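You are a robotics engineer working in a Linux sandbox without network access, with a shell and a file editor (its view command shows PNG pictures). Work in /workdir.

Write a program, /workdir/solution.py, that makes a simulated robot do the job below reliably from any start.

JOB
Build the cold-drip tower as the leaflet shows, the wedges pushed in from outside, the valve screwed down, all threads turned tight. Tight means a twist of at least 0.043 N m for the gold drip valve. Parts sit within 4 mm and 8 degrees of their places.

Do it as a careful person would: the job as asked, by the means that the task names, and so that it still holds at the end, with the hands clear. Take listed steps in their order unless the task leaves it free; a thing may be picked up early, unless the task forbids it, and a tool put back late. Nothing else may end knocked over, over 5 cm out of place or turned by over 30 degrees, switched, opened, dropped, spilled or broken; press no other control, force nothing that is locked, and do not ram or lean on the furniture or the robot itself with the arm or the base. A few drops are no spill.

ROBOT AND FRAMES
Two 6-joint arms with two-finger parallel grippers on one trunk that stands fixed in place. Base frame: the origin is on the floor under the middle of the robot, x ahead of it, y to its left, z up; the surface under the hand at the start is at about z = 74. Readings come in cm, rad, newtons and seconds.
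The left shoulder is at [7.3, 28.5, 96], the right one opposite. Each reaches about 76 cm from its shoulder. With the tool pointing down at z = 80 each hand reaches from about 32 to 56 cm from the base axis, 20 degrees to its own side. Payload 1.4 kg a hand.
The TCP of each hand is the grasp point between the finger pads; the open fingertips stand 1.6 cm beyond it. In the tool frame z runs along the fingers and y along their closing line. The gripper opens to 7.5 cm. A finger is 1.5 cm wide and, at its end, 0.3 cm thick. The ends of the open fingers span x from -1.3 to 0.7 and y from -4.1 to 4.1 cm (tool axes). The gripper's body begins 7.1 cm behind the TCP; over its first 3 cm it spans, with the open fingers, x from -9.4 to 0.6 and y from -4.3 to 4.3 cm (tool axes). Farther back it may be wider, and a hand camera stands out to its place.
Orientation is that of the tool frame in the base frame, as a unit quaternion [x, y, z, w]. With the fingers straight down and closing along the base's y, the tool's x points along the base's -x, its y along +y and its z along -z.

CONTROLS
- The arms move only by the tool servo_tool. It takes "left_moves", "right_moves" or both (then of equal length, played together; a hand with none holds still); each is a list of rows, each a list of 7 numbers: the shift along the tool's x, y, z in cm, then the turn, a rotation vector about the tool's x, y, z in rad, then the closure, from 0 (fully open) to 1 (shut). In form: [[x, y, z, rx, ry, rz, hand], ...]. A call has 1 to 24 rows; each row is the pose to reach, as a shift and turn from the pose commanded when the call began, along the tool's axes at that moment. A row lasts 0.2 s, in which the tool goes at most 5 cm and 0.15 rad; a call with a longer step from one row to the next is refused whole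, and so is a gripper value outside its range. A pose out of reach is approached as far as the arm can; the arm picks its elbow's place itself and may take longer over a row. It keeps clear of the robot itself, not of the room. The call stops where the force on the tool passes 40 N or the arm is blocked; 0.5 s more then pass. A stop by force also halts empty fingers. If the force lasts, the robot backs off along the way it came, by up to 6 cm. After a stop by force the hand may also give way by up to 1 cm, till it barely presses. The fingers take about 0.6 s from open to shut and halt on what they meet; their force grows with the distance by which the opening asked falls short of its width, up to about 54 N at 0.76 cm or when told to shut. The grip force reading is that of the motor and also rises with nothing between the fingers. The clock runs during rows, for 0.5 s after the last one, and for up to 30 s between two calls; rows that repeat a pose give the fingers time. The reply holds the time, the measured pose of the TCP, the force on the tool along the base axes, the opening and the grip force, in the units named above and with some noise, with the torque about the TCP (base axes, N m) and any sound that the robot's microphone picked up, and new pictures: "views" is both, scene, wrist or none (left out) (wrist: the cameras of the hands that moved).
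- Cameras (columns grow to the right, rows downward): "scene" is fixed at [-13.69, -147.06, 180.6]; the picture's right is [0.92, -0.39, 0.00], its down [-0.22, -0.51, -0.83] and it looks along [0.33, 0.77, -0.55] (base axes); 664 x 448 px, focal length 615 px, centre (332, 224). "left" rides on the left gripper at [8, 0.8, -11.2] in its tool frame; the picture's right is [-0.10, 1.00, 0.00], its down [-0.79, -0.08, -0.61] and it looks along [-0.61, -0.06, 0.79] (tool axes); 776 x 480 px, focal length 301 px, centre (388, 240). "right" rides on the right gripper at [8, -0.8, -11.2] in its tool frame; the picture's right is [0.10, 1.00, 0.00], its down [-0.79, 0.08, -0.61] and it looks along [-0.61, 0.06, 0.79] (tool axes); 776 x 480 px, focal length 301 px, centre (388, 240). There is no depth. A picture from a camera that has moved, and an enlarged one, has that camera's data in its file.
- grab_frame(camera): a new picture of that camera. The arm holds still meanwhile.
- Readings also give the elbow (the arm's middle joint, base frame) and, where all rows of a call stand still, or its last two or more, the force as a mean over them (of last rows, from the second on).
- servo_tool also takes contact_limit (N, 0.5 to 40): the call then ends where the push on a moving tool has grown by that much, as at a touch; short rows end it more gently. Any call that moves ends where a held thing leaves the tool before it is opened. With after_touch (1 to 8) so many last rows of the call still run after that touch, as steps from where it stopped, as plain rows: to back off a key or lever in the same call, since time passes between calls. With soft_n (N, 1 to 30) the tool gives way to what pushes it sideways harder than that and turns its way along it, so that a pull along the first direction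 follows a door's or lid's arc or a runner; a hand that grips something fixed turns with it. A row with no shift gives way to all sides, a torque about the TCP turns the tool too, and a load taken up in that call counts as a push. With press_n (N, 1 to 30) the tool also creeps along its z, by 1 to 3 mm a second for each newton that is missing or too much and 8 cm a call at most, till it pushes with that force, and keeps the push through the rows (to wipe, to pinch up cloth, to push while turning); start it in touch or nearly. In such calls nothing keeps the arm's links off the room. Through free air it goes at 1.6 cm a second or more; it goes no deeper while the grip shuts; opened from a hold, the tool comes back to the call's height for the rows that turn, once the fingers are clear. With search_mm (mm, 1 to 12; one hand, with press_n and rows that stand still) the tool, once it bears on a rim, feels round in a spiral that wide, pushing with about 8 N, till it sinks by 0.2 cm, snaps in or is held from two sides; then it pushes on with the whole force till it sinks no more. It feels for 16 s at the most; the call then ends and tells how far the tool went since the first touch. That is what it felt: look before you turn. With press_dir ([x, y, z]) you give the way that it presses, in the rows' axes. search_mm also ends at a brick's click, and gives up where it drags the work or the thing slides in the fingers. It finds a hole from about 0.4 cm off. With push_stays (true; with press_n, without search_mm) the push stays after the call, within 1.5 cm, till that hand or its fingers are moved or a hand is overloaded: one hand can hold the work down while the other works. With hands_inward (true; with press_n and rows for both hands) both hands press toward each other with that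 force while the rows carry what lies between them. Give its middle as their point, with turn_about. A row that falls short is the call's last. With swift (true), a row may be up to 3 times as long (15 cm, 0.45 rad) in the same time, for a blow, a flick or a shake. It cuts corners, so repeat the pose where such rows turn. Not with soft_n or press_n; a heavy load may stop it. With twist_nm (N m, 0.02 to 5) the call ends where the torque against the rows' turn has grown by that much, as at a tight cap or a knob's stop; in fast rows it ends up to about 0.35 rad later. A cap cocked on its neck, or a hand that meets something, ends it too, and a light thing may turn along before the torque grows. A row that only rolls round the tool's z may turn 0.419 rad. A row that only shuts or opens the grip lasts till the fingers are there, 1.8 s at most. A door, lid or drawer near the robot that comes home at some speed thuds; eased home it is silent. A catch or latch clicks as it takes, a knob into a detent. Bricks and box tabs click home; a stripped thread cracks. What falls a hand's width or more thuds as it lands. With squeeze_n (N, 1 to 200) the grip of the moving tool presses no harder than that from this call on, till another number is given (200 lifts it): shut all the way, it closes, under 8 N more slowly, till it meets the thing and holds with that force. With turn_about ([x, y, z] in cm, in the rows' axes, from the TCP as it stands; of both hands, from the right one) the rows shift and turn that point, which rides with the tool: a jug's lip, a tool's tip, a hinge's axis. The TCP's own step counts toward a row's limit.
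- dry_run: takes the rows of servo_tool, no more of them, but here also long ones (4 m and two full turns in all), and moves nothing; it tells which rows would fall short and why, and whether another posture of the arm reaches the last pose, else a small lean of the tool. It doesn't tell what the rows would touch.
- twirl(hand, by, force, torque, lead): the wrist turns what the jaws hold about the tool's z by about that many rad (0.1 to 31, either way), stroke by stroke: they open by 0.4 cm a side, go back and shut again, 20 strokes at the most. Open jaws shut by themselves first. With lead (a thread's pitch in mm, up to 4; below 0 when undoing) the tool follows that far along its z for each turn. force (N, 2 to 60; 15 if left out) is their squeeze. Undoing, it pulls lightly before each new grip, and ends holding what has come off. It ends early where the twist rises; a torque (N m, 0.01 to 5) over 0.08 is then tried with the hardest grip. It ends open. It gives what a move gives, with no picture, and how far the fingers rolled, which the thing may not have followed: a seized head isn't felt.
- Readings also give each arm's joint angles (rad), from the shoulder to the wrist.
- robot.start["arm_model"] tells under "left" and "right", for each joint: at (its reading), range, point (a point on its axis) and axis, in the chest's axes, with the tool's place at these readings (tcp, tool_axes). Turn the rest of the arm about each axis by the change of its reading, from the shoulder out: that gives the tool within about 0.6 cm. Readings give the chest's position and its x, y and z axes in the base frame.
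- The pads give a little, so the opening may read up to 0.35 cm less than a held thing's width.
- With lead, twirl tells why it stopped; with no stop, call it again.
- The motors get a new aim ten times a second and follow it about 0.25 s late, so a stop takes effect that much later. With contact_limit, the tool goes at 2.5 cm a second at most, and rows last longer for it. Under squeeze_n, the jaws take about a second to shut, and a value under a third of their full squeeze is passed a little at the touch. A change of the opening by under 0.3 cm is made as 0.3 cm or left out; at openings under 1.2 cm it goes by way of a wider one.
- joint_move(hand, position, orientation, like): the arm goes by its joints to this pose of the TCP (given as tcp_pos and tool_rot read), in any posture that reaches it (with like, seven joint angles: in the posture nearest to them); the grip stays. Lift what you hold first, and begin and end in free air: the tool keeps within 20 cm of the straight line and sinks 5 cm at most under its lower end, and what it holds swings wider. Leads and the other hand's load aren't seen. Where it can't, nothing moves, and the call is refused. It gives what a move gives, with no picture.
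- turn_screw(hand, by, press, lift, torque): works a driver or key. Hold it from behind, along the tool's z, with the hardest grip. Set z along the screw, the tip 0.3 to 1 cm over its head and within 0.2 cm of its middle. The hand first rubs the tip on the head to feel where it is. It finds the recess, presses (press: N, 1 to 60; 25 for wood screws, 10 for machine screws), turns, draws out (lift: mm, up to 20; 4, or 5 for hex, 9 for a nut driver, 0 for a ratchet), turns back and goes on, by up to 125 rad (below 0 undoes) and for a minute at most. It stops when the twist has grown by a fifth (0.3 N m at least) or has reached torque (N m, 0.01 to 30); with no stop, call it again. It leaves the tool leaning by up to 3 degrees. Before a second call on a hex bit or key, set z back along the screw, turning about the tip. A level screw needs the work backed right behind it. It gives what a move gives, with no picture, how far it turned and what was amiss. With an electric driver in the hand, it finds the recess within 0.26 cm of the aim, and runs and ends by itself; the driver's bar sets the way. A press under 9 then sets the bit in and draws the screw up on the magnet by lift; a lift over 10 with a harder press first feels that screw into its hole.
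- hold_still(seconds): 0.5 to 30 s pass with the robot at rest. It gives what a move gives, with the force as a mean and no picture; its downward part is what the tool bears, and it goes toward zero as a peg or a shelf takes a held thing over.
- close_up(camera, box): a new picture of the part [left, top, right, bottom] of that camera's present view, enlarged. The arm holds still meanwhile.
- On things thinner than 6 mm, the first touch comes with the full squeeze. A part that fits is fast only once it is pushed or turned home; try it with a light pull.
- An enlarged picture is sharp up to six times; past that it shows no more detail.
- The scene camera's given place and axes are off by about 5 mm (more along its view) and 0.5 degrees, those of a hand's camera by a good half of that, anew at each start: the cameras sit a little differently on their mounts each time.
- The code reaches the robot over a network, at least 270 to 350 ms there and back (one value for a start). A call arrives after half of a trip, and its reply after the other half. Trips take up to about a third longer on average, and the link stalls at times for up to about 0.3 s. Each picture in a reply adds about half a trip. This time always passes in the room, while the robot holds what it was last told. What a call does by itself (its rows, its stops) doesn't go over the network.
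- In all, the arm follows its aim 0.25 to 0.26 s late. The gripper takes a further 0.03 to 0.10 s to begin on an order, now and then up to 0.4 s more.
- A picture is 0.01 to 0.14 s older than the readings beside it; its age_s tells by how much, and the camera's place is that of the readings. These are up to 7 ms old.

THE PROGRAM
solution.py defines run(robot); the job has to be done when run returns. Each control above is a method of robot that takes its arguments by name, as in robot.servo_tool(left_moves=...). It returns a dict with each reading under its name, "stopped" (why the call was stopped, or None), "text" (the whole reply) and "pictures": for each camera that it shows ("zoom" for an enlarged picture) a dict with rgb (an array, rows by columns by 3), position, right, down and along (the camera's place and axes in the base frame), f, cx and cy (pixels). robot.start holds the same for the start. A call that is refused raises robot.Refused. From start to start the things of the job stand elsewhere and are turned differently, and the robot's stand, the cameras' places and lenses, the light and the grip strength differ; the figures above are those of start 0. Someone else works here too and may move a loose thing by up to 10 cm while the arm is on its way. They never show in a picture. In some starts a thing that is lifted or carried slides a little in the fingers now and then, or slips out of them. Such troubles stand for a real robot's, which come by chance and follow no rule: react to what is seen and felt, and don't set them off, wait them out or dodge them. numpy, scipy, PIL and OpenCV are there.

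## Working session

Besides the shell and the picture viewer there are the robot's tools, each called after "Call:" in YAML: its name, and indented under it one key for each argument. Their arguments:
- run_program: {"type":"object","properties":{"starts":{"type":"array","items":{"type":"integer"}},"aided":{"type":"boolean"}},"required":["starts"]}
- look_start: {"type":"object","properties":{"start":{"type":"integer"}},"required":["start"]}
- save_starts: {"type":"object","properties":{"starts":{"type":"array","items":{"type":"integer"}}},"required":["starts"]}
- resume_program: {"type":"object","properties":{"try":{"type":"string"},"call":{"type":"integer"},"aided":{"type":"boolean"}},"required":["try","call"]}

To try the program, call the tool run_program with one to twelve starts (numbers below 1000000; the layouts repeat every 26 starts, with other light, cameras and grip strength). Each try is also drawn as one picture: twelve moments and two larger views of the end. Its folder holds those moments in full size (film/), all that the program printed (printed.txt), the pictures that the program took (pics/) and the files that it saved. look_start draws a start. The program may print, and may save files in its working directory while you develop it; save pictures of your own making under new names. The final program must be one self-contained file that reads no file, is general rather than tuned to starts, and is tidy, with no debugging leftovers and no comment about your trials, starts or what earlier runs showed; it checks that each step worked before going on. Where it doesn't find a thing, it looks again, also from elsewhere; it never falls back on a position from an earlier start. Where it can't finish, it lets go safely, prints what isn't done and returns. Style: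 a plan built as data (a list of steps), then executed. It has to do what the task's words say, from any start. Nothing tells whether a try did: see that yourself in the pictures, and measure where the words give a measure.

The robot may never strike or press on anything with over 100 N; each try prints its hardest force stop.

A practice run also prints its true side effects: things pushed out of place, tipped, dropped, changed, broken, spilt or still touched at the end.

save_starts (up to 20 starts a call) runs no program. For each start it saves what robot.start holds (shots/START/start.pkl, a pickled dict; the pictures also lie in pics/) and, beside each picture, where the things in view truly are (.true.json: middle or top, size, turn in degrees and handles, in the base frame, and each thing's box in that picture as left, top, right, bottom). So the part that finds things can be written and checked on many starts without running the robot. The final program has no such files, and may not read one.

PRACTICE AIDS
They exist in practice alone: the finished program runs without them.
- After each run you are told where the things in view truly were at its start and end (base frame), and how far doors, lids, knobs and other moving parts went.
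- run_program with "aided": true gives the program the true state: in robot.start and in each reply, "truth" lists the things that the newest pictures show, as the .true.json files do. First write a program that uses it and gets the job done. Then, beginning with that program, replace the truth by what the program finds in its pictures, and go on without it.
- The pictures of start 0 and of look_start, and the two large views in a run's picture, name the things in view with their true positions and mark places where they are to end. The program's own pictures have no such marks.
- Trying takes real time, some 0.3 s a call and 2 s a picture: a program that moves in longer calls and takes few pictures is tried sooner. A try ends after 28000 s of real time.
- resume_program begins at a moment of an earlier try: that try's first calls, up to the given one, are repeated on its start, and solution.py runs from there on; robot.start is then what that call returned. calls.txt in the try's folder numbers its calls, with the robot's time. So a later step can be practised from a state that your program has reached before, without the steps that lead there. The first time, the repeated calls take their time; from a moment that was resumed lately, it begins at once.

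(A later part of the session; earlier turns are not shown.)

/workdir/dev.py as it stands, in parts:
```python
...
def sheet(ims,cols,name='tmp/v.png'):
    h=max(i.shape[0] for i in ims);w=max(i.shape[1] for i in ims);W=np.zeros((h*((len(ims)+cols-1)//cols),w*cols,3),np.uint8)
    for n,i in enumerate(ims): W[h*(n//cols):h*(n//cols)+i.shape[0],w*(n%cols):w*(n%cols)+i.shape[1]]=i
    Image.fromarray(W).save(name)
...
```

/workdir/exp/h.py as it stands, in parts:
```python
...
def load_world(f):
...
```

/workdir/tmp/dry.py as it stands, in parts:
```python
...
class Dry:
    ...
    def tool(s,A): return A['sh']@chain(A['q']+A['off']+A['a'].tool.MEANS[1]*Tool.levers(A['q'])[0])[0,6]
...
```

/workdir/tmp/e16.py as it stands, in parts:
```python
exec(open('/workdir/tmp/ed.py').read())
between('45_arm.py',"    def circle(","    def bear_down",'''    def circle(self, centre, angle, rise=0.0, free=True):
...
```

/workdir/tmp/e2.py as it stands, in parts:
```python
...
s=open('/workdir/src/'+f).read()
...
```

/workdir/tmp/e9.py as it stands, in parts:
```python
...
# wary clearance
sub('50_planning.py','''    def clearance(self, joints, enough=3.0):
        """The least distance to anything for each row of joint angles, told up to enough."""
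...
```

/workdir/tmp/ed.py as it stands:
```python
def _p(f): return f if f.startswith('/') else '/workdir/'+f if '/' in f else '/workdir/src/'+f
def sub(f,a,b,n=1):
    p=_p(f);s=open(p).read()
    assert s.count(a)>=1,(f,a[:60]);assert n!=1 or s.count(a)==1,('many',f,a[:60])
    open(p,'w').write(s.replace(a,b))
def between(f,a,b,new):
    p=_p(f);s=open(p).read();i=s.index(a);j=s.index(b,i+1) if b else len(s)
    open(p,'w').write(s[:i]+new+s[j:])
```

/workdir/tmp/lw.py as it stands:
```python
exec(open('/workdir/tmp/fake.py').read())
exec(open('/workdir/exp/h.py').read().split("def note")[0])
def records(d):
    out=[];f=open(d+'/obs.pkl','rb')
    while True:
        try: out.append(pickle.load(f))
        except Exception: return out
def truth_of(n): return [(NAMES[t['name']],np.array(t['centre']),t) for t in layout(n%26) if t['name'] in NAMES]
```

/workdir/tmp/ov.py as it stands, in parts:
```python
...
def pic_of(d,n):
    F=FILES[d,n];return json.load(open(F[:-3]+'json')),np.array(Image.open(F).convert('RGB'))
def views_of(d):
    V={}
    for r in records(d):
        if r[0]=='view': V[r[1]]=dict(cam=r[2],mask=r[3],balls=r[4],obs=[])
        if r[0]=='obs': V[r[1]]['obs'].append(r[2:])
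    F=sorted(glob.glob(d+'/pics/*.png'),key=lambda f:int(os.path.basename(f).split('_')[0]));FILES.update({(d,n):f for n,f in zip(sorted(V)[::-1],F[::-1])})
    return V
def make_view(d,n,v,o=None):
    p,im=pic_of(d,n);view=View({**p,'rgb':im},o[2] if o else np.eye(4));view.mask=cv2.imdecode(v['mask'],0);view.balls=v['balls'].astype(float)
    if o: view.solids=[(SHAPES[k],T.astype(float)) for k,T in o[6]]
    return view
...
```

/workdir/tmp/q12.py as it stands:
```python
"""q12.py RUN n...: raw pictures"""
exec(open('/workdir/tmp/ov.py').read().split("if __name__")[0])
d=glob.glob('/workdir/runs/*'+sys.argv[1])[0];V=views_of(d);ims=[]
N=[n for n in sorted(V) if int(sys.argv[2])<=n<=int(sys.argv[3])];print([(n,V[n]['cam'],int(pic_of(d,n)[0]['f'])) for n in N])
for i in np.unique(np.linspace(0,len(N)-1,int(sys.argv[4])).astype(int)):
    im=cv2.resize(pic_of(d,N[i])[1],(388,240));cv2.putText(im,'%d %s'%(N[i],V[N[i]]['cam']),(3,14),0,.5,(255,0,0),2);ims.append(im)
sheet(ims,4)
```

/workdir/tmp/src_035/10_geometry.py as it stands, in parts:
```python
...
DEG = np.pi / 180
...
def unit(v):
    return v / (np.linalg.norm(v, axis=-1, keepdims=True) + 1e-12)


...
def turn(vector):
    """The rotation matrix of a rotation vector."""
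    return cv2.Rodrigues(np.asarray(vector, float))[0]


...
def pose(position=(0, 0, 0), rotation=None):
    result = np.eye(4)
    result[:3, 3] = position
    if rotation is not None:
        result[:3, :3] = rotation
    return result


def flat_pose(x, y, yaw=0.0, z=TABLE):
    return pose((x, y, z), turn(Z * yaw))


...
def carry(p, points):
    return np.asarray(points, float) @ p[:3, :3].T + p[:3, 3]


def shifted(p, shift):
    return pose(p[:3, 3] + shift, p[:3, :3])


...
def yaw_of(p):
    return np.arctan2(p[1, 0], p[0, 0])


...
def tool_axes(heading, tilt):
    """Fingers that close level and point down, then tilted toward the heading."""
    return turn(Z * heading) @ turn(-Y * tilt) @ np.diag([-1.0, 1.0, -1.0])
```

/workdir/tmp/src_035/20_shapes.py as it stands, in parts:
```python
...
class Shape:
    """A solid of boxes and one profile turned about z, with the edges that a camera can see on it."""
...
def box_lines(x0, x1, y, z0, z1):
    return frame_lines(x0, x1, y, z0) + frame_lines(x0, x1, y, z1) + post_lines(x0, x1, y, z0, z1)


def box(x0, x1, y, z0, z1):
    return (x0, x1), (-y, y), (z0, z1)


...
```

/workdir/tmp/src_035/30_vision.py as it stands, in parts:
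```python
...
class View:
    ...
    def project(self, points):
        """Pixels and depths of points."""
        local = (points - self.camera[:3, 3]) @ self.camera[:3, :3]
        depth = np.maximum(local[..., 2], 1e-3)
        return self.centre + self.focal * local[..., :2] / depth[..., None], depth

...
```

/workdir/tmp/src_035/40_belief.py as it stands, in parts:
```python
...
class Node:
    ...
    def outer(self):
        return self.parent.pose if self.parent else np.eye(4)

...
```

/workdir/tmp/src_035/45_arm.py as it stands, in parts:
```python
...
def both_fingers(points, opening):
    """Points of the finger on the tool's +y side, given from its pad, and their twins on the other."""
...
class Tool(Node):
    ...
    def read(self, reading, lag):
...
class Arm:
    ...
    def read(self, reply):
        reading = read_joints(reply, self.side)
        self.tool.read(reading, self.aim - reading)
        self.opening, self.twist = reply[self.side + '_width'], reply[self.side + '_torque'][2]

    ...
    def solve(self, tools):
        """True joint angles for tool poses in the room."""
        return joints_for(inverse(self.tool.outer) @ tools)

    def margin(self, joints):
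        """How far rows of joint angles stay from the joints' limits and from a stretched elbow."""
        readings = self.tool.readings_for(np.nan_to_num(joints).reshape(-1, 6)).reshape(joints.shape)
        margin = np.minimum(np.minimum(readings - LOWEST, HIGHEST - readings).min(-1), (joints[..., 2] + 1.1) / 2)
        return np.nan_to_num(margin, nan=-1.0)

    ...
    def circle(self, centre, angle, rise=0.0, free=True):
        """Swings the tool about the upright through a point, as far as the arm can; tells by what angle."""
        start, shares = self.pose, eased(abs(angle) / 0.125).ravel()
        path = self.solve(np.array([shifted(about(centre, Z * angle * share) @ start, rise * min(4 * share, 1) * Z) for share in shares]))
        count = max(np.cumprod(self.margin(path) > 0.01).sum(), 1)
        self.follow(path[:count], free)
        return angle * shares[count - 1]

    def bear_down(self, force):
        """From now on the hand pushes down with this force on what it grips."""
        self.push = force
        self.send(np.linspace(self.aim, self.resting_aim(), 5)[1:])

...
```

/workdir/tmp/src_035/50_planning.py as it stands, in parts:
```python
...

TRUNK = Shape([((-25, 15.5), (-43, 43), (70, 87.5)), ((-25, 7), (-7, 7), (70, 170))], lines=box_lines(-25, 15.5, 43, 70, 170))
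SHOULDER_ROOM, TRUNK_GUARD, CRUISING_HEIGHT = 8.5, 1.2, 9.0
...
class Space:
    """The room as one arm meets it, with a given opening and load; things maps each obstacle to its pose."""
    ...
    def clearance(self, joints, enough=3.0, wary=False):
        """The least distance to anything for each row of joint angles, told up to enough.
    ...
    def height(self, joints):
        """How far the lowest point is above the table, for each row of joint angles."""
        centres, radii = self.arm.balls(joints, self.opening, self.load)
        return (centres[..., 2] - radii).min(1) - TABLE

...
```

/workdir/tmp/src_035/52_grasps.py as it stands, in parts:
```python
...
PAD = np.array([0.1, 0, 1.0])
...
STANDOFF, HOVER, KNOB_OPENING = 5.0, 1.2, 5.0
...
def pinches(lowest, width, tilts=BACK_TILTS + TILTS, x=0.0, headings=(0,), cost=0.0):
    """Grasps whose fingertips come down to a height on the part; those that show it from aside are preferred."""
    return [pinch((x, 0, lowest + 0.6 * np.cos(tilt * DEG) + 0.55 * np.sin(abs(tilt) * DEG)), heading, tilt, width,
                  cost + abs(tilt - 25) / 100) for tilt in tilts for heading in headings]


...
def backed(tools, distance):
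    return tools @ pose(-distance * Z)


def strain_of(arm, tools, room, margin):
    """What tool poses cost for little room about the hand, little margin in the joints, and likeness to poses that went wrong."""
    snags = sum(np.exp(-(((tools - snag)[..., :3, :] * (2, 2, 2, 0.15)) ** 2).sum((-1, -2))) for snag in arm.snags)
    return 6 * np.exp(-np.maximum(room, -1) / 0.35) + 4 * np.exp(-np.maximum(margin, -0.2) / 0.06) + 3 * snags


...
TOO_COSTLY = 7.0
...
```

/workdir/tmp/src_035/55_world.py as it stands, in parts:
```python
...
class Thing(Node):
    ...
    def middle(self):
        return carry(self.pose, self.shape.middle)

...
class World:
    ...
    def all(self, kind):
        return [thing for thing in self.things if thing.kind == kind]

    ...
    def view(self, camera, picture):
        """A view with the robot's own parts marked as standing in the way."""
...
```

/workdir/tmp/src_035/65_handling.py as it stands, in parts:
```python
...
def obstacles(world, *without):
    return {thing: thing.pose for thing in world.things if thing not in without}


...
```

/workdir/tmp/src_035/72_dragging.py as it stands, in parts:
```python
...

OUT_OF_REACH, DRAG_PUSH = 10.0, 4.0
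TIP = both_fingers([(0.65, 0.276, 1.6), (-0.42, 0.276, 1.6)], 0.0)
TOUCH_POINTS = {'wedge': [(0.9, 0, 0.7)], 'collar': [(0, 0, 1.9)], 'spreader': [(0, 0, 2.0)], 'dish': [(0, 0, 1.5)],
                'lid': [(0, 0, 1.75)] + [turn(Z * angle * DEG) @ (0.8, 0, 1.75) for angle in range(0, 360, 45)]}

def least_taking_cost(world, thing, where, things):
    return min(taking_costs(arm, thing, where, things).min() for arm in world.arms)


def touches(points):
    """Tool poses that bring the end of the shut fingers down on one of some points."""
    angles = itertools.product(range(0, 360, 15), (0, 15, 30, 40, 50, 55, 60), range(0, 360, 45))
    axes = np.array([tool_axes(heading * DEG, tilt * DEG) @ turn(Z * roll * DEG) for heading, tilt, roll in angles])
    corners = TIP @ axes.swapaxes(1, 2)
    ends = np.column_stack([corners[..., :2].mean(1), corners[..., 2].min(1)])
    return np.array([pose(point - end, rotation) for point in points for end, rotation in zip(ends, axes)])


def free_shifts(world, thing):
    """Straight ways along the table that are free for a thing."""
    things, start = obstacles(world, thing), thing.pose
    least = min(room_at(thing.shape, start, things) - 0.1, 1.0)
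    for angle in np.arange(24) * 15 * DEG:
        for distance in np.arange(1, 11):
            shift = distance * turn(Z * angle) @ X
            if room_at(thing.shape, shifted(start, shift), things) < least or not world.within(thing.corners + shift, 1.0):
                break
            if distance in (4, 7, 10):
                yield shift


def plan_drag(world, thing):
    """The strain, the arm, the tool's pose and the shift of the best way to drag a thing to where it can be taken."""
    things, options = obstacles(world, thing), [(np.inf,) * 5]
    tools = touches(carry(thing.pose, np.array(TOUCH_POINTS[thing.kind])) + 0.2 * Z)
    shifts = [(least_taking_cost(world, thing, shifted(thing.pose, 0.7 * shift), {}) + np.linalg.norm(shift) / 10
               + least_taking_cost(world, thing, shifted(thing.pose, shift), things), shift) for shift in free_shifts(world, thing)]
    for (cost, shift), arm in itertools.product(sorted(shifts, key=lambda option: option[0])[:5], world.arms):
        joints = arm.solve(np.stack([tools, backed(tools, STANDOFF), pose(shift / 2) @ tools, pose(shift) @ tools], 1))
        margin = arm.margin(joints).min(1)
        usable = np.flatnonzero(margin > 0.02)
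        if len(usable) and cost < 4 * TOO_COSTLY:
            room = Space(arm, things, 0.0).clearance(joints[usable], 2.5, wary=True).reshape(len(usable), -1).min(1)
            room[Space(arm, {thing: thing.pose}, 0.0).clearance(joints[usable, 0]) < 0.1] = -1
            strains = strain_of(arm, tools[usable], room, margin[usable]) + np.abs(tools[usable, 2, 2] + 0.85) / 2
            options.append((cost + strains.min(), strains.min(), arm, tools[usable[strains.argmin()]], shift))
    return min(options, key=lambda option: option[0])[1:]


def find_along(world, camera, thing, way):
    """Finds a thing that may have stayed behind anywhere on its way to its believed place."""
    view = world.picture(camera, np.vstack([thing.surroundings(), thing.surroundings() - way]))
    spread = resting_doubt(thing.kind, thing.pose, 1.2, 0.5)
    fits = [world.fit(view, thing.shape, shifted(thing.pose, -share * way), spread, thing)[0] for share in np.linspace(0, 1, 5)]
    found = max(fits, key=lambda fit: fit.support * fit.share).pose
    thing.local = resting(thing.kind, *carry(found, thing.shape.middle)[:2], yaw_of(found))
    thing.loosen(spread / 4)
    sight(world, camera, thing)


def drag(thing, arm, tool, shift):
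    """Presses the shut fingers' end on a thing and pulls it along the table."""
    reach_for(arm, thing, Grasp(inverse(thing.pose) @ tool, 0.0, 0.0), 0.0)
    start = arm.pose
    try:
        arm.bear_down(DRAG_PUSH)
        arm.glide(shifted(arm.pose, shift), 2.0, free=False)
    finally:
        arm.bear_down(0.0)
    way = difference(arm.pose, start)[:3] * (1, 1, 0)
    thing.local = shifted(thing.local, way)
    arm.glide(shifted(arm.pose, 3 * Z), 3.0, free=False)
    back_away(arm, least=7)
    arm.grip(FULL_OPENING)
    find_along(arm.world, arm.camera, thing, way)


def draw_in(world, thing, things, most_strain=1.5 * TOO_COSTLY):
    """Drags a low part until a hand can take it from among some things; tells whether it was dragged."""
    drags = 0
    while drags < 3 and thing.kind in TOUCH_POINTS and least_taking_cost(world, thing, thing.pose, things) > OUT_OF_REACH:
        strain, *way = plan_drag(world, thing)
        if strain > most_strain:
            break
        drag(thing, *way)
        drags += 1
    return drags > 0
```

```bash
cd /workdir && cat > tmp/q14.py <<'E'
exec(open('/workdir/tmp/lw.py').read())
np.set_printoptions(suppress=True,precision=2,linewidth=200)
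w=load_world('runs/035_start11/w_0100_look-over-the-table_107.7.pkl');t,=w.all('lid');a=w.right
print('shoulder',a.tool.outer[:3,3],'offs',a.tool.errors[0],t.middle)
for tilt in (50,53,55,57):
    row=[]
    for off in (0,0.5,1.0,1.5):
        g=pinches(0.9,5.6,(tilt,),x=-off)[0];best=None
        for h in range(-40,41,5):
            T=flat_pose(*t.pose[:2,3],h*DEG)@g.tool;j=a.solve(T)
            m=a.margin(j[None])[0]
            if best is None or m>best[0]: best=(round(m,3),h,round(Space(a,obstacles(w,t),7.1).clearance(np.nan_to_num(j))[0],2),round((T[:3,3]+1.6*T[:3,2])[0]-t.pose[0,3],2))
        row.append(tuple(map(float,best)))
    print(tilt,row)
for f in ('runs/035_start9/'+[x for x in os.listdir('runs/035_start9') if 'look-over' in x][0],'runs/032_start3/w_1625_second-wedge_2566.5.pkl'):
    w=load_world(f);t=min([x for x in w.all('wedge') if x not in w.placed.values()],key=lambda x:x.middle[0]);print(f,t.middle,yaw_of(t.pose)/DEG,[a.tool.outer[:3,3] for a in w.arms])
    for things in ({},obstacles(w,t)):
      for a in w.arms:
        out=[]
        for h,tilt,roll in itertools.product(range(0,360,15),(-42,-28,-15,0,15,30,40,50,55),(-20,-10,0,10,20)):
            ax=tool_axes(h*DEG,tilt*DEG);ax=turn(turn(Z*h*DEG)@X*roll*DEG)@ax
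            T=t.pose@pose(np.array((-1,0,1.0+0.6*np.cos(tilt*DEG)+0.55*np.sin(abs(tilt)*DEG)))-ax@PAD,ax)
            out.append((h,tilt,roll,T))
        T=np.array([o[3] for o in out]);J=a.solve(np.stack([T,backed(T,2.5),backed(T,5),pose(3*Z)@T],1));m=a.margin(J).min(1);ok=np.flatnonzero(m>0)
        if not len(ok): print(a.side,'none');continue
        room=Space(a,things,3.8).clearance(J[ok],2.5,wary=True).reshape(len(ok),-1).min(1);c=strain_of(a,T[ok],room,m[ok])
        print(len(things),a.side,[(out[ok[i]][:3],float(round(c[i],1))) for i in np.argsort(c)[:4]],'| level',[(out[ok[i]][:3],float(round(c[i],1))) for i in np.argsort(c) if out[ok[i]][2]==0][:4])
E
python3 tmp/q14.py
```

```text
shoulder [  4.63 -29.79  95.9 ] offs [ 0.01 -0.    0.   -0.05 -0.02  0.03] [ 79.95 -28.44  74.87]
50 [(-1.0, -40.0, 3.0, 0.4), (-1.0, -40.0, 3.0, 0.02), (-1.0, -40.0, 3.0, -0.36), (-1.0, -40.0, 3.0, -0.75)]
53 [(-1.0, -40.0, 3.0, 0.41), (-1.0, -40.0, 3.0, 0.03), (-1.0, -40.0, 3.0, -0.35), (-1.0, -40.0, 3.0, -0.74)]
55 [(-1.0, -40.0, 3.0, 0.42), (-1.0, -40.0, 3.0, 0.04), (-1.0, -40.0, 3.0, -0.35), (-1.0, -40.0, 3.0, -0.73)]
57 [(-1.0, -40.0, 3.0, 0.43), (-1.0, -40.0, 3.0, 0.04), (-1.0, -40.0, 3.0, -0.34), (-1.0, -40.0, 3.0, -0.72)]
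runs/035_start9/w_0194_look-over-the-table_234.5.pkl [17.88  9.7  74.89] -68.38825552983859 [array([ 6.9 , 29.91, 96.28]), array([  5.54, -29.96,  96.07])]
0 left [((75, -28, -20), 19.0), ((75, -15, -10), 23.2), ((75, -28, -10), 24.8), ((75, -42, -10), 26.3)] | level [((75, -42, 0), 31.4), ((75, -15, 0), 31.7), ((75, -28, 0), 31.9), ((60, -42, 0), 46.5)]
0 right [((75, -28, 20), 8.3), ((75, -15, 10), 8.8), ((75, -15, 0), 8.9), ((75, -28, 10), 9.2)] | level [((75, -15, 0), 8.9), ((60, -15, 0), 15.6), ((60, -42, 0), 16.0), ((60, -28, 0), 16.2)]
19 left [((75, -28, -20), 19.0), ((75, -15, -10), 23.2), ((75, -28, -10), 24.8), ((60, -28, -20), 28.7)] | level [((75, -15, 0), 31.7), ((75, -28, 0), 31.9), ((60, -15, 0), 47.2), ((60, -28, 0), 48.0)]
19 right [((75, -15, 10), 8.8), ((75, -15, 0), 8.9), ((75, -28, 10), 9.2), ((75, -15, 20), 13.5)] | level [((75, -15, 0), 8.9), ((60, -15, 0), 15.6), ((60, -28, 0), 16.2), ((90, -15, 0), 42.1)]
runs/032_start3/w_1625_second-wedge_2566.5.pkl [ 21.75 -12.21  74.88] -10.39071156105709 [array([ 4.34, 30.23, 96.14]), array([  6.3 , -29.85,  95.76])]
0 left [((45, -28, 0), 0.1), ((30, -28, 0), 0.2), ((60, -28, 0), 0.2), ((255, 50, -10), 0.3)] | level [((45, -28, 0), 0.1), ((30, -28, 0), 0.2), ((60, -28, 0), 0.2), ((225, 50, 0), 0.8)]
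0 right [((330, -28, 0), 0.1), ((345, -28, 0), 0.1), ((0, -28, 0), 0.1), ((30, -28, 0), 0.2)] | level [((330, -28, 0), 0.1), ((345, -28, 0), 0.1), ((0, -28, 0), 0.1), ((30, -28, 0), 0.2)]
19 left [((285, 0, 0), 10.6), ((300, 0, 0), 20.2), ((270, 0, -10), 20.9), ((300, 15, 0), 22.6)] | level [((285, 0, 0), 10.6), ((300, 0, 0), 20.2), ((300, 15, 0), 22.6), ((285, 15, 0), 35.5)]
19 right [((315, -28, 10), 4.0), ((300, -28, 0), 4.0), ((315, -28, 20), 7.4), ((315, -15, 10), 8.0)] | level [((300, -28, 0), 4.0), ((315, -28, 0), 10.9), ((300, -42, 0), 14.2), ((300, -15, 0), 16.1)]
```

```bash
cd /workdir && cat > tmp/q15.py <<'E'
exec(open('/workdir/tmp/lw.py').read())
np.set_printoptions(suppress=True,precision=2,linewidth=200)
import glob
for f in ['runs/035_start11/w_0100_look-over-the-table_107.7.pkl']:
  w=load_world(f);t,=w.all('lid');a=w.right
  for tilt in (55,60,63,66,69):
    row=[]
    for roll in (-120,-105,-90,-75,-60,-45,-30,30,45,60,75,90):
        ax=np.array([tool_axes(h*DEG,tilt*DEG)@turn(Z*roll*DEG) for h in range(-30,31,5)]);c=TIP@ax.swapaxes(1,2);e=c[np.arange(len(ax)),c[...,2].argmin(1)]
        best=(-9,0)
        for dx in np.arange(-3,4,0.25):
            T=np.array([pose(t.pose[:3,3]+(dx,0,1.55)-ee,r) for ee,r in zip(e,ax)]);J=a.solve(T);m=a.margin(J)
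            if m.max()>0.0: best=(dx,Space(a,{},0.0).clearance(J[m.argmax()])[0],Space(a,{},0.0).height(J[m.argmax()])[0])
        row.append('%d:%.2f/%.1f'%(roll,best[0],best[1]))
    print(tilt,*row)
E
python3 tmp/q15.py; for d in runs/03[2345]_start*; do f=$(ls $d/w_*look-over* 2>/dev/null | head -1); [ -n "$f" ] && echo $f; done > tmp/fl.txt; python3 - <<'E'
exec(open('/workdir/tmp/lw.py').read())
print([[round(float(a.tool.outer[0,3]),1) for a in load_world(f.strip()).arms] for f in open('/workdir/tmp/fl.txt')])
E
```

```text
55 -120:-0.75/-0.2 -105:-0.75/1.2 -90:-1.00/1.9 -75:-1.50/1.9 -60:-2.25/2.0 -45:-3.00/2.0 -30:-9.00/0.0 30:-9.00/0.0 45:-3.00/2.0 60:-2.25/2.0 75:-1.50/1.9 90:-0.75/1.9
60 -120:0.00/-1.1 -105:0.25/0.3 -90:0.00/1.9 -75:-0.50/1.9 -60:-1.00/2.0 -45:-1.75/1.8 -30:-2.25/0.7 30:-2.25/0.7 45:-1.75/1.8 60:-1.00/2.0 75:-0.50/1.9 90:0.00/1.9
63 -120:0.25/-1.7 -105:0.50/-0.3 -90:0.50/1.5 -75:0.00/1.8 -60:-0.50/2.0 -45:-1.00/1.0 -30:-1.50/-0.1 30:-1.50/-0.1 45:-1.00/1.0 60:-0.50/2.0 75:0.00/1.8 90:0.50/1.5
66 -120:0.50/-2.3 -105:0.75/-0.8 -90:1.00/1.0 -75:0.50/1.3 -60:0.00/1.8 -45:-0.25/0.3 -30:-0.75/-0.9 30:-0.75/-0.9 45:-0.25/0.3 60:0.00/1.8 75:0.50/1.3 90:1.00/1.0
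69 -120:0.50/-2.9 -105:1.00/-1.4 -90:1.25/0.5 -75:1.00/0.9 -60:0.50/1.0 -45:0.25/-0.5 -30:-0.25/-1.7 30:-0.25/-1.7 45:0.25/-0.5 60:0.50/1.0 75:1.00/0.9 90:1.25/0.5
[[9.0, 5.1], [5.7, 4.6], [8.1, 5.6], [6.0, 5.2], [4.4, 6.3], [5.0, 7.6], [5.6, 3.8], [6.9, 5.5], [8.7, 5.7], [5.7, 4.6], [8.0, 6.4], [4.6, 7.0], [6.2, 7.1], [6.3, 6.9], [6.9, 6.6], [4.4, 6.3], [5.6, 3.8], [7.1, 4.9], [5.7, 4.7], [8.1, 4.8], [5.7, 4.6], [4.4, 7.0], [6.2, 6.9], [6.3, 7.0], [5.8, 6.2], [7.5, 7.2], [4.5, 6.3], [5.5, 3.8], [6.9, 5.5]]
```

```bash
cd /workdir && python3 - <<'E'
exec(open('/workdir/tmp/ed.py').read())
between('72_dragging.py','OUT_OF_REACH, DRAG_PUSH','def least_taking_cost','''OUT_OF_REACH = 10.0
TIP = both_fingers([(0.65, 0.276, 1.6), (-0.42, 0.276, 1.6)], 0.0)
Rake = namedtuple('Rake', 'point setbacks push')
Rake.__doc__ = "A point of a part, how far behind it a corner of the shut fingers may be set, and the push that keeps it in a hollow."
RAKES = {'lid': Rake((0, 0, 1.9), (0.1,), 5.0), 'collar': Rake((0, 0, 2.05), (0.0,), 3.0), 'dish': Rake((0, 0, 1.65), (0.0,), 4.0),
         'wedge': Rake((-0.8, 0, 0.45), (1.6, 2.0, 2.5, 3.0), 0.0), 'spreader': Rake((0, 0, 0.75), (1.3, 1.8, 2.3), 0.0)}


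''')
between('72_dragging.py','def touches','def free_shifts','''def corner_down():
    """Tool poses whose lowest point, a square corner of the shut fingers, is at the origin."""
    angles = itertools.product(range(0, 360, 15), (15, 30, 42, 52, 60, 66), (0, 30, -30, 55, -55, 72, -72))
    axes = np.array([tool_axes(heading * DEG, tilt * DEG) @ turn(Z * roll * DEG) for heading, tilt, roll in angles])
    return np.array([pose(-min(TIP @ rotation.T, key=lambda corner: corner[2]), rotation) for rotation in axes])


''')
between('72_dragging.py','def plan_drag','def find_along','''def plan_drag(world, thing):
    """The strain, the arm, the tool's pose and the shift of the best way to drag a thing to where it can be taken."""
    things, rake, corners, options = obstacles(world, thing), RAKES[thing.kind], corner_down(), [(np.inf,) * 5]
    shifts = [(least_taking_cost(world, thing, shifted(thing.pose, 0.7 * shift), {}) + np.linalg.norm(shift) / 10
               + least_taking_cost(world, thing, shifted(thing.pose, shift), things), shift) for shift in free_shifts(world, thing)]
    shifts = sorted((option for option in shifts if option[0] < 4 * TOO_COSTLY), key=lambda option: option[0])[:8]
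    for (cost, shift), setback, arm in itertools.product(shifts, rake.setbacks, world.arms):
        tools = pose(carry(thing.pose, rake.point) - setback * unit(shift)) @ corners
        way = shift + unit(shift) * max(setback - 1, 0)
        joints = arm.solve(np.stack([tools, backed(tools, STANDOFF), pose(way / 2) @ tools, pose(way) @ tools], 1))
        margin = arm.margin(joints).min(1)
        usable = np.flatnonzero(margin > 0)
        if len(usable):
            usable = usable[Space(arm, {thing: thing.pose}, 0.0).clearance(joints[usable, 0]) > 0.4]
        if len(usable):
            room = Space(arm, things, 0.0).clearance(joints[usable], 2.5, wary=True).reshape(len(usable), -1).min(1)
            strains = strain_of(arm, tools[usable], room, margin[usable])
            merits = cost + strains + 2 * (setback + tools[usable, 2, 2])
            options.append((merits.min(), strains[merits.argmin()], arm, tools[usable[merits.argmin()]], way))
    return min(options, key=lambda option: option[0])[1:]


''')
sub('72_dragging.py','''"""Presses the shut fingers' end on a thing and pulls it along the table."""''','''"""Sets the shut fingers' end into a hollow of a thing, or behind it, and pulls it along the table."""''')
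sub('72_dragging.py','arm.bear_down(DRAG_PUSH)','arm.bear_down(RAKES[thing.kind].push)')
sub('72_dragging.py','thing.kind in TOUCH_POINTS','thing.kind in RAKES')
E
./build.sh exp/h.py; cat > tmp/q5.py <<'E'
exec(open('/workdir/tmp/lw.py').read())
import time
np.set_printoptions(suppress=True,precision=2,linewidth=200)
for f in ('runs/035_start11/w_0100_look-over-the-table_107.7.pkl','runs/035_start11/w_0185_draw-in-what-is-out-of-reach_278.8.pkl','runs/035_start9/w_0194_look-over-the-table_234.5.pkl','runs/032_start3/w_1625_second-wedge_2566.5.pkl'):
    w=load_world(f)
    for t in w.things:
        if t.kind in RAKES and t not in w.placed.values():
            c=least_taking_cost(w,t,t.pose,{});c2=least_taking_cost(w,t,t.pose,obstacles(w,t))
            if c2>8:
                t0=time.time();r=plan_drag(w,t);print(t.kind,t.middle.round(1),'cost %.1f %.1f'%(c,c2),'strain',round(r[0],1),*((r[1].side,'z',r[2][:3,2],'x',r[2][:3,0],'tip',r[2][:3,3]+1.6*r[2][:3,2],'way',r[3]) if r[0]<99 else ()),'%.1fs'%(time.time()-t0))
E
python3 tmp/q5.py
```

```text
lid [ 79.9 -28.4  74.9] cost 216.6 216.6 strain 8.4 right z [ 0.88 -0.24 -0.41] x [ 0.12  0.95 -0.28] tip [ 80.09 -29.    76.32] way [-10.   0.   0.] 0.4s
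lid [ 75.  -25.5  74.9] cost 216.6 216.6 strain 0.8 right z [ 0.79  0.   -0.62] x [-0.19  0.95 -0.24] tip [ 75.35 -25.98  76.27] way [-8.66 -5.    0.  ] 0.9s
wedge [17.9  9.7 74.9] cost 71.7 71.7 strain inf 1.5s
wedge [ 21.7 -12.2  74.9] cost 1.2 76.3 strain 102.7 5.7s
```

```bash
cd /workdir && cat > tmp/q16.py <<'E'
exec(open('/workdir/tmp/lw.py').read())
np.set_printoptions(suppress=True,precision=2,linewidth=200)
for f in ('runs/035_start9/w_0194_look-over-the-table_234.5.pkl','runs/032_start3/w_1625_second-wedge_2566.5.pkl'):
    w=load_world(f);t=min([x for x in w.all('wedge') if x not in w.placed.values()],key=lambda x:x.middle[0]);things=obstacles(w,t)
    print(w.area.tolist(),[(x.kind,x.middle[:2].round().tolist(),round(yaw_of(x.pose)/DEG)) for x in things if np.linalg.norm(x.middle-t.middle)<22])
    S=[(least_taking_cost(w,t,shifted(t.pose,0.7*s),{}),least_taking_cost(w,t,shifted(t.pose,s),things),s) for s in free_shifts(w,t)]
    print(len(S),[(round(float(a),1),round(float(b),1),s[:2].round(1).tolist()) for a,b,s in sorted(S,key=lambda o:o[0]+o[1])[:8]])
    C=corner_down()
    for ang in range(-90,91,30):
        d=turn(Z*ang*DEG)@X;row=[]
        for sb in (1.6,2,2.5,3):
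            best=(999,)
            for a in w.arms:
                T=pose(carry(t.pose,(-0.8,0,.45))-sb*d)@C;J=a.solve(np.stack([T,backed(T,5),pose(3*d)@T],1));m=a.margin(J).min(1);u=np.flatnonzero(m>0)
                if len(u): u=u[Space(a,{t:t.pose},0.0).clearance(J[u,0])>-9]
                if len(u):
                    own=Space(a,{t:t.pose},0.0).clearance(J[u,0]);room=Space(a,things,0.0).clearance(J[u],2.5,wary=True).reshape(len(u),-1).min(1);c=strain_of(a,T[u],room,m[u])+50*(own<0.4)
                    best=min(best,(round(float(c.min()),1),a.side[0],round(float(own[c.argmin()]),2),T[u[c.argmin()],:3,2].round(1).tolist()))
            row.append(best)
        print(ang,*row)
E
python3 tmp/q16.py
```

```text
[[16.374130291954344, -52.80766012232019], [58.442513201384166, 41.88151725019404]] [('base', [32.0, 5.0], 13), ('wedge', [29.0, -5.0], -173), ('short shelf', [25.0, 28.0], 82), ('rest', [29.0, 27.0], 172)]
15 [(3.2, 1.0, [4.9, 4.9]), (17.5, 7.5, [3.5, 6.1]), (31.2, 10.5, [2.8, 2.8]), (56.0, 17.1, [2.6, -9.7]), (53.3, 38.1, [2.0, 3.5]), (67.7, 51.0, [1.8, 6.8]), (76.2, 56.0, [1.8, -6.8]), (67.0, 66.3, [0.0, 7.0])]
-90 (52.3, 'l', 0.07, [-0.6, -0.6, -0.6]) (3.2, 'r', 0.42, [-0.6, 0.6, -0.6]) (3.3, 'r', 0.42, [-0.6, 0.6, -0.6]) (2.5, 'r', 0.43, [-0.6, 0.6, -0.6])
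-60 (65.2, 'l', -0.35, [-0.6, -0.6, -0.5]) (71.7, 'r', -0.45, [-0.6, 0.6, -0.5]) (93.3, 'r', -0.69, [-0.6, 0.6, -0.5]) (136.4, 'r', -0.93, [-0.6, 0.6, -0.5])
-30 (116.4, 'l', -0.84, [-0.6, -0.6, -0.4]) (154.5, 'l', -8.28, [0.4, 0.2, -0.9]) (154.5, 'l', -2.46, [-0.5, -0.1, -0.9]) (154.5, 'l', -2.89, [-0.5, -0.1, -0.9])
0 (151.6, 'r', -0.96, [-0.6, 0.6, -0.4]) (154.5, 'l', -8.55, [0.4, 0.2, -0.9]) (154.5, 'l', -8.9, [0.4, 0.2, -0.9]) (154.5, 'l', -2.98, [-0.6, -0.3, -0.7])
30 (120.5, 'l', -0.86, [-0.6, -0.6, -0.4]) (154.5, 'l', -5.78, [-0.3, 0.0, -1.0]) (154.5, 'l', -6.23, [-0.3, 0.0, -1.0]) (154.5, 'l', -6.67, [-0.3, 0.0, -1.0])
60 (63.4, 'l', -0.28, [-0.6, -0.6, -0.4]) (74.1, 'l', -0.49, [-0.6, -0.6, -0.4]) (100.4, 'l', -0.74, [-0.6, -0.6, -0.4]) (151.5, 'r', -0.88, [-0.8, 0.5, -0.4])
90 (52.3, 'l', 0.26, [-0.6, -0.6, -0.6]) (52.5, 'l', 0.32, [-0.6, -0.6, -0.6]) (4.8, 'l', 0.43, [-0.6, -0.6, -0.5]) (4.8, 'l', 0.42, [-0.6, -0.6, -0.5])
[[19.464421114507992, -60.219586279577406], [63.289399706184405, 20.785090988648673]] [('base', [33.0, -7.0], 19), ('upright', [26.0, -10.0], 19), ('dish', [33.0, -7.0], 22), ('collar', [33.0, -8.0], 23), ('spreader', [33.0, -7.0], 21), ('brewing glass', [33.0, -7.0], 19), ('carafe', [33.0, -7.0], 22), ('short shelf', [33.0, -7.0], 19), ('basket', [33.0, -7.0], 20)]
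18 [(1.0, 1.0, [8.7, -5.0]), (1.2, 1.2, [-0.0, -7.0]), (1.2, 1.2, [-0.0, -10.0]), (1.2, 1.2, [2.6, -9.7]), (1.2, 1.3, [1.8, -6.8]), (1.1, 2.9, [2.6, 9.7]), (1.0, 7.4, [6.1, -3.5]), (1.2, 14.6, [1.0, -3.9])]
-90 (71.4, 'r', -0.69, [-0.2, 0.9, -0.4]) (71.1, 'r', -0.68, [-0.2, 0.9, -0.4]) (75.4, 'r', -0.82, [0.0, 0.8, -0.6]) (80.5, 'r', -0.82, [0.0, 0.8, -0.6])
-60 (85.9, 'r', -1.04, [-0.2, 0.8, -0.6]) (90.3, 'r', -0.47, [-0.4, 0.7, -0.6]) (95.2, 'r', -0.44, [-0.2, 0.8, -0.5]) (88.5, 'r', -0.44, [-0.2, 0.8, -0.5])
-30 (66.7, 'r', -0.44, [-0.2, 0.8, -0.5]) (67.0, 'r', -0.44, [-0.2, 0.8, -0.5]) (68.5, 'r', -0.53, [-0.2, 0.8, -0.5]) (81.5, 'r', -0.97, [-0.2, 0.8, -0.5])
0 (70.4, 'r', -0.37, [-0.4, 0.8, -0.5]) (68.4, 'r', -0.25, [-0.5, 0.8, -0.4]) (54.9, 'l', 0.53, [-0.5, -0.1, -0.9]) (65.1, 'l', 0.75, [-0.5, -0.1, -0.9])
30 (71.0, 'r', -0.17, [-0.5, 0.8, -0.4]) (68.5, 'r', 0.09, [-0.5, 0.8, -0.4]) (61.8, 'r', 0.13, [-0.5, 0.8, -0.4]) (38.0, 'r', 0.5, [-0.4, 0.8, -0.5])
60 (82.1, 'r', 0.24, [-0.5, 0.8, -0.4]) (48.4, 'r', 0.48, [-0.4, 0.8, -0.5]) (30.8, 'r', 0.45, [-0.4, 0.8, -0.5]) (38.0, 'r', 0.89, [-0.4, 0.8, -0.5])
90 (71.5, 'r', -0.75, [-0.2, 0.9, -0.4]) (68.1, 'r', 0.56, [-0.4, 0.7, -0.6]) (39.5, 'r', 0.84, [-0.4, 0.8, -0.5]) (17.6, 'r', 0.84, [-0.4, 0.8, -0.5])
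```

```bash
cd /workdir && python3 tmp/q12.py 035_start9 170 210 8
```

```text
[(170, 'left', 836), (171, 'left', 834), (172, 'left', 836), (173, 'left', 836), (174, 'left', 836), (175, 'left', 863), (177, 'right', 300), (179, 'left', 300), (181, 'right', 300), (184, 'left', 300), (187, 'right', 300), (189, 'left', 300), (193, 'right', 300), (199, 'left', 300), (200, 'scene', 1849), (201, 'scene', 1838), (202, 'left', 914), (204, 'left', 829), (206, 'left', 735), (208, 'left', 674)]
```

View /workdir/tmp/v.png

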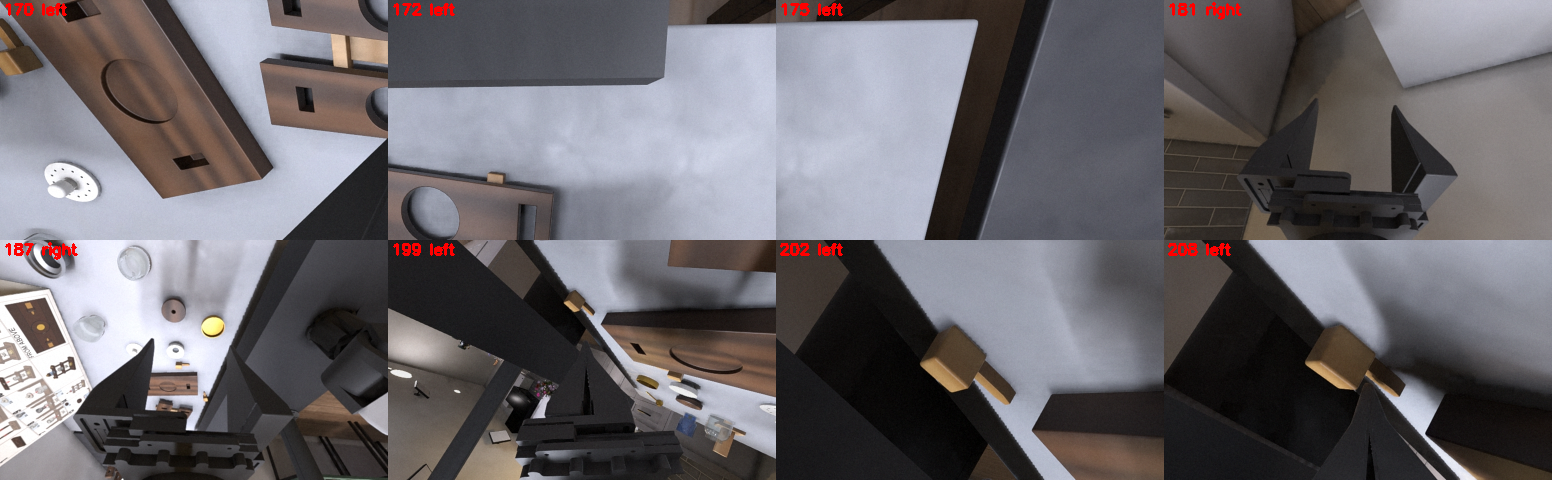

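```bash
cd /workdir && python3 - <<'E'
exec(open('/workdir/tmp/ov.py').read().split("if __name__")[0])
d=glob.glob('/workdir/runs/*035_start9')[0];V=views_of(d)
n=199;meta,im=pic_of(d,n);cam=V[n]['obs'][0][4] if 'obs' in V[n] else None
print(V[n].keys(),meta.keys())
E
sed -n 1,25p tmp/ov.py | cut -c1-220
```

```text
dict_keys(['cam', 'mask', 'balls', 'obs']) dict_keys(['position', 'right', 'down', 'along', 'f', 'cx', 'cy', 'age_s'])
"""ov.py RUN n1 n2 ... : overlays of the fits made on the pictures of these calls (green seen, red not, yellow out of sight)"""
exec(open('/workdir/tmp/lw.py').read())
FILES={}
def pic_of(d,n):
    F=FILES[d,n];return json.load(open(F[:-3]+'json')),np.array(Image.open(F).convert('RGB'))
def views_of(d):
    V={}
    for r in records(d):
        if r[0]=='view': V[r[1]]=dict(cam=r[2],mask=r[3],balls=r[4],obs=[])
        if r[0]=='obs': V[r[1]]['obs'].append(r[2:])
    F=sorted(glob.glob(d+'/pics/*.png'),key=lambda f:int(os.path.basename(f).split('_')[0]));FILES.update({(d,n):f for n,f in zip(sorted(V)[::-1],F[::-1])})
    return V
def make_view(d,n,v,o=None):
    p,im=pic_of(d,n);view=View({**p,'rgb':im},o[2] if o else np.eye(4));view.mask=cv2.imdecode(v['mask'],0);view.balls=v['balls'].astype(float)
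    if o: view.solids=[(SHAPES[k],T.astype(float)) for k,T in o[6]]
    return view
def overlay(d,n,v,width=520):
    view=make_view(d,n,v);im=view.rgb.astype(float);im=(np.clip(im/np.percentile(im,99.5),0,1)**.7*255).astype(np.uint8);s=width/im.shape[1];im=cv2.resize(im,None,fx=s,fy=s,interpolation=cv2.INTER_AREA)
    for o in {o[0]+str(np.round(o[3][:2,3]/3)):o for o in v['obs']}.values():
        view=make_view(d,n,v,o);T=o[4][0];P=view.project(carry(T,view.edges(SHAPES[o[0]],T,gap=6/s)[0]))[0]
        for u in P: cv2.circle(im,tuple((((u+.5)*s-.5)*16).astype(int).tolist()),12,{True:(0,255,0),False:(255,0,0),None:(255,255,0)}[o[1]],-1,cv2.LINE_AA,4)
    cv2.putText(im,'%d %s '%(n,v['cam'])+' '.join('%s%d'%(o[0][:3],o[4][2]*100) for o in v['obs'][:5]),(3,12),0,.42,(255,255,0),1,cv2.LINE_AA);return im
if __name__=='__main__':
    d=glob.glob('/workdir/runs/*'+sys.argv[1])[0];V=views_of(d);N=[min(V,key=lambda k:abs(k-int(n))) for n in sys.argv[2:]]
    sheet([overlay(d,n,V[n],776 if len(N)<3 else 600 if len(N)<5 else 480) for n in N],2 if len(N)<5 else 3)
```

```bash
cd /workdir && python3 - <<'E'
exec(open('/workdir/tmp/ov.py').read().split("if __name__")[0])
d=glob.glob('/workdir/runs/*035_start9')[0];V=views_of(d);ims=[]
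for n in (199,189):
    v=V[n];view=make_view(d,n,v,v['obs'][-1]);im=((view.rgb/255.)**.5*255).astype(np.uint8)
    for (x,z),c in (((15.5,80),(255,0,0)),((15.5,87.5),(0,255,0)),((12,74),(0,0,255))):
        P,dep=view.project(np.array([(x,y,z) for y in np.arange(-43,43,1.0)]))
        for u,k in zip(P,dep):
            if k>1 and np.abs(u).max()<3000: cv2.circle(im,tuple(u.astype(int).tolist()),2,c,-1)
    ims.append(im)
sheet(ims,2)
E
```

```text
(no output)
```

View /workdir/tmp/v.png

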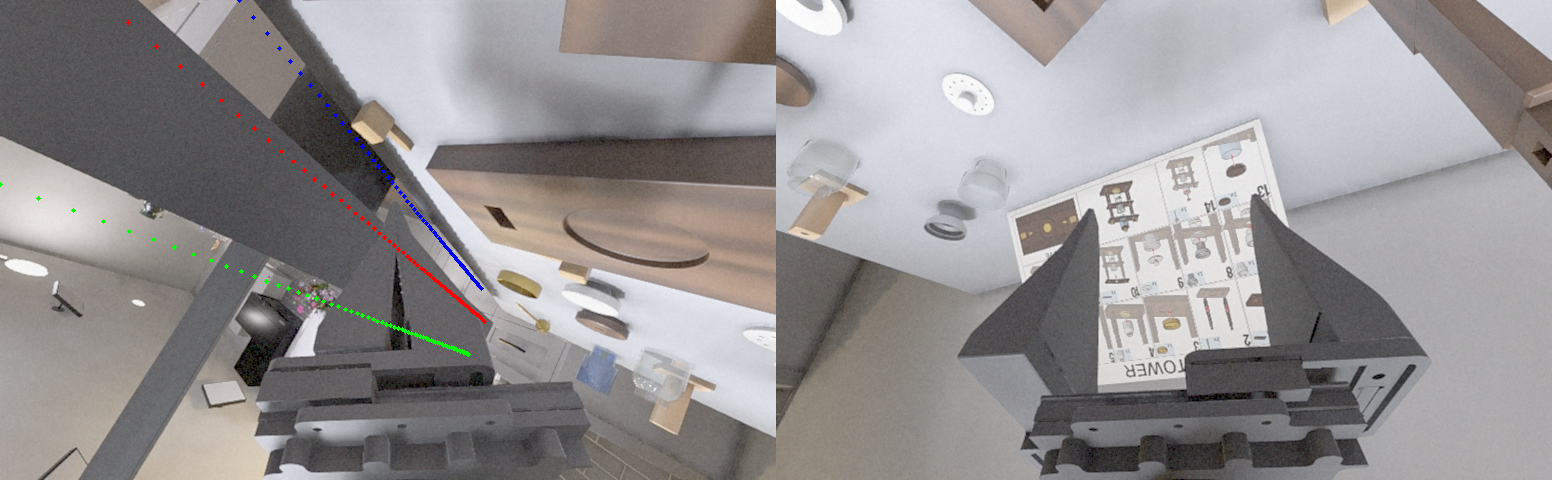

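```bash
cd /workdir && python3 - <<'E'
exec(open('/workdir/tmp/ov.py').read().split("if __name__")[0])
d=glob.glob('/workdir/runs/*035_start9')[0];V=views_of(d)
v=V[199];view=make_view(d,199,v,v['obs'][-1]);C=view.camera;print(C[:3,3])
g=view.rgb.astype(float).mean(2)
for row in (10,40,80,110):
    c=np.argmax(np.diff(cv2.GaussianBlur(g,(0,0),1)[row,100:280])>1.2)+100
    r=C[:3,:3]@((c-388)/view.focal,(row-240)/view.focal,1);print(row,c,[(C[:3,3]+r*(x-C[0,3])/r[0]).round(1) for x in (15,14)])
for col in (20,100,200):
    k=np.argmax(np.diff(cv2.GaussianBlur(g,(0,0),1)[100:300,col]))+100
    r=C[:3,:3]@((col-388)/view.focal,(k-240)/view.focal,1);print(col,k,[(C[:3,3]+r*(x-C[0,3])/r[0]).round(1) for x in (15,14)])
E
```

```text
[32.556 23.212 84.136]
10 145 [array([15. , 21.9, 79. ]), array([14. , 21.8, 78.7])]
40 101 [array([15. , 22.3, 81.1]), array([14. , 22.2, 80.9])]
80 222 [array([15. , 18.4, 79. ]), array([14. , 18.1, 78.7])]
110 139 [array([15. , 20.2, 82.6]), array([14. , 20. , 82.5])]
20 259 [array([15. , 20.3, 90. ]), array([14. , 20.2, 90.4])]
100 180 [array([15. , 19.8, 86. ]), array([14. , 19.6, 86.1])]
200 225 [array([15. , 15.4, 86. ]), array([14. , 14.9, 86.1])]
```

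```bash
cd /workdir && python3 - <<'E'
exec(open('/workdir/tmp/ed.py').read())
sub('50_planning.py',"TRUNK = Shape([((-25, 15.5), (-43, 43), (70, 87.5)), ((-25, 7), (-7, 7), (70, 170))], lines=box_lines(-25, 15.5, 43, 70, 170))",
"TRUNK = Shape([box(-25, 15.5, 43, 78.6, 87.5), box(-25, 11, 43, 70, 79), box(-25, 7, 7, 70, 170)], lines=box_lines(-25, 15.5, 43, 70, 170))")
E
grep -n "^def box(" -A4 src/20_shapes.py; ./build.sh exp/h.py; python3 tmp/q5.py; python3 tmp/q16.py | cut -c1-200 | head -9
```

```text
121:def box(x0, x1, y, z0, z1):
122-    return (x0, x1), (-y, y), (z0, z1)
123-
124-
125-SLOT_AT = 7.2
lid [ 79.9 -28.4  74.9] cost 216.6 216.6 strain 8.4 right z [ 0.88 -0.24 -0.41] x [ 0.12  0.95 -0.28] tip [ 80.09 -29.    76.32] way [-10.   0.   0.] 0.4s
lid [ 75.  -25.5  74.9] cost 216.6 216.6 strain 0.8 right z [ 0.79  0.   -0.62] x [-0.19  0.95 -0.24] tip [ 75.35 -25.98  76.27] way [-8.66 -5.    0.  ] 1.0s
wedge [17.9  9.7 74.9] cost 71.7 71.7 strain 18.5 left z [-0.84 -0.22 -0.5 ] x [-0.1   0.96 -0.27] tip [15.65  8.3  74.85] way [6.01 6.01 0.  ] 1.7s
wedge [ 21.7 -12.2  74.9] cost 1.2 76.3 strain 102.7 6.0s
[[16.374130291954344, -52.80766012232019], [58.442513201384166, 41.88151725019404]] [('base', [32.0, 5.0], 13), ('wedge', [29.0, -5.0], -173), ('short shelf', [25.0, 28.0], 82), ('rest', [29.0, 27.0],
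15 [(3.2, 1.0, [4.9, 4.9]), (17.5, 7.5, [3.5, 6.1]), (31.2, 10.5, [2.8, 2.8]), (56.0, 17.1, [2.6, -9.7]), (42.8, 38.1, [2.0, 3.5]), (52.7, 51.0, [1.8, 6.8]), (76.2, 56.0, [1.8, -6.8]), (67.0, 66.3, [0
-90 (50.8, 'l', -0.18, [-0.7, -0.4, -0.6]) (0.8, 'r', 0.43, [-0.6, 0.3, -0.7]) (0.7, 'r', 0.88, [-0.6, 0.3, -0.7]) (0.6, 'r', 0.88, [-0.6, 0.3, -0.7])
-60 (51.3, 'l', -0.23, [-0.7, -0.4, -0.6]) (4.2, 'r', 0.42, [-0.6, 0.2, -0.7]) (18.9, 'l', 0.49, [-0.8, 0.2, -0.5]) (2.6, 'r', 0.42, [-0.7, 0.4, -0.6])
-30 (52.2, 'l', -0.2, [-0.7, -0.4, -0.6]) (53.0, 'l', -0.17, [-0.7, -0.4, -0.5]) (53.0, 'l', -0.17, [-0.7, -0.4, -0.5]) (54.9, 'l', 0.08, [-0.7, -0.4, -0.5])
0 (52.9, 'l', -0.28, [-0.7, -0.4, -0.6]) (53.0, 'l', -0.31, [-0.7, -0.4, -0.5]) (54.5, 'l', -0.31, [-0.7, -0.4, -0.5]) (59.0, 'l', -0.28, [-0.7, -0.4, -0.5])
30 (52.1, 'l', -0.28, [-0.7, -0.4, -0.6]) (53.1, 'l', -0.31, [-0.7, -0.4, -0.5]) (53.1, 'l', -0.31, [-0.7, -0.4, -0.5]) (55.4, 'l', -0.22, [-0.7, -0.4, -0.5])
60 (2.1, 'l', 0.43, [-0.8, -0.2, -0.6]) (2.2, 'l', 0.67, [-0.8, -0.2, -0.6]) (1.7, 'l', 0.64, [-0.7, -0.4, -0.6]) (2.6, 'l', 0.49, [-0.7, -0.4, -0.6])
90 (4.4, 'l', 0.41, [-0.8, 0.0, -0.6]) (0.9, 'l', 0.46, [-0.6, -0.6, -0.6]) (0.9, 'r', 0.57, [-0.6, 0.3, -0.7]) (0.8, 'r', 0.66, [-0.6, 0.3, -0.7])
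```

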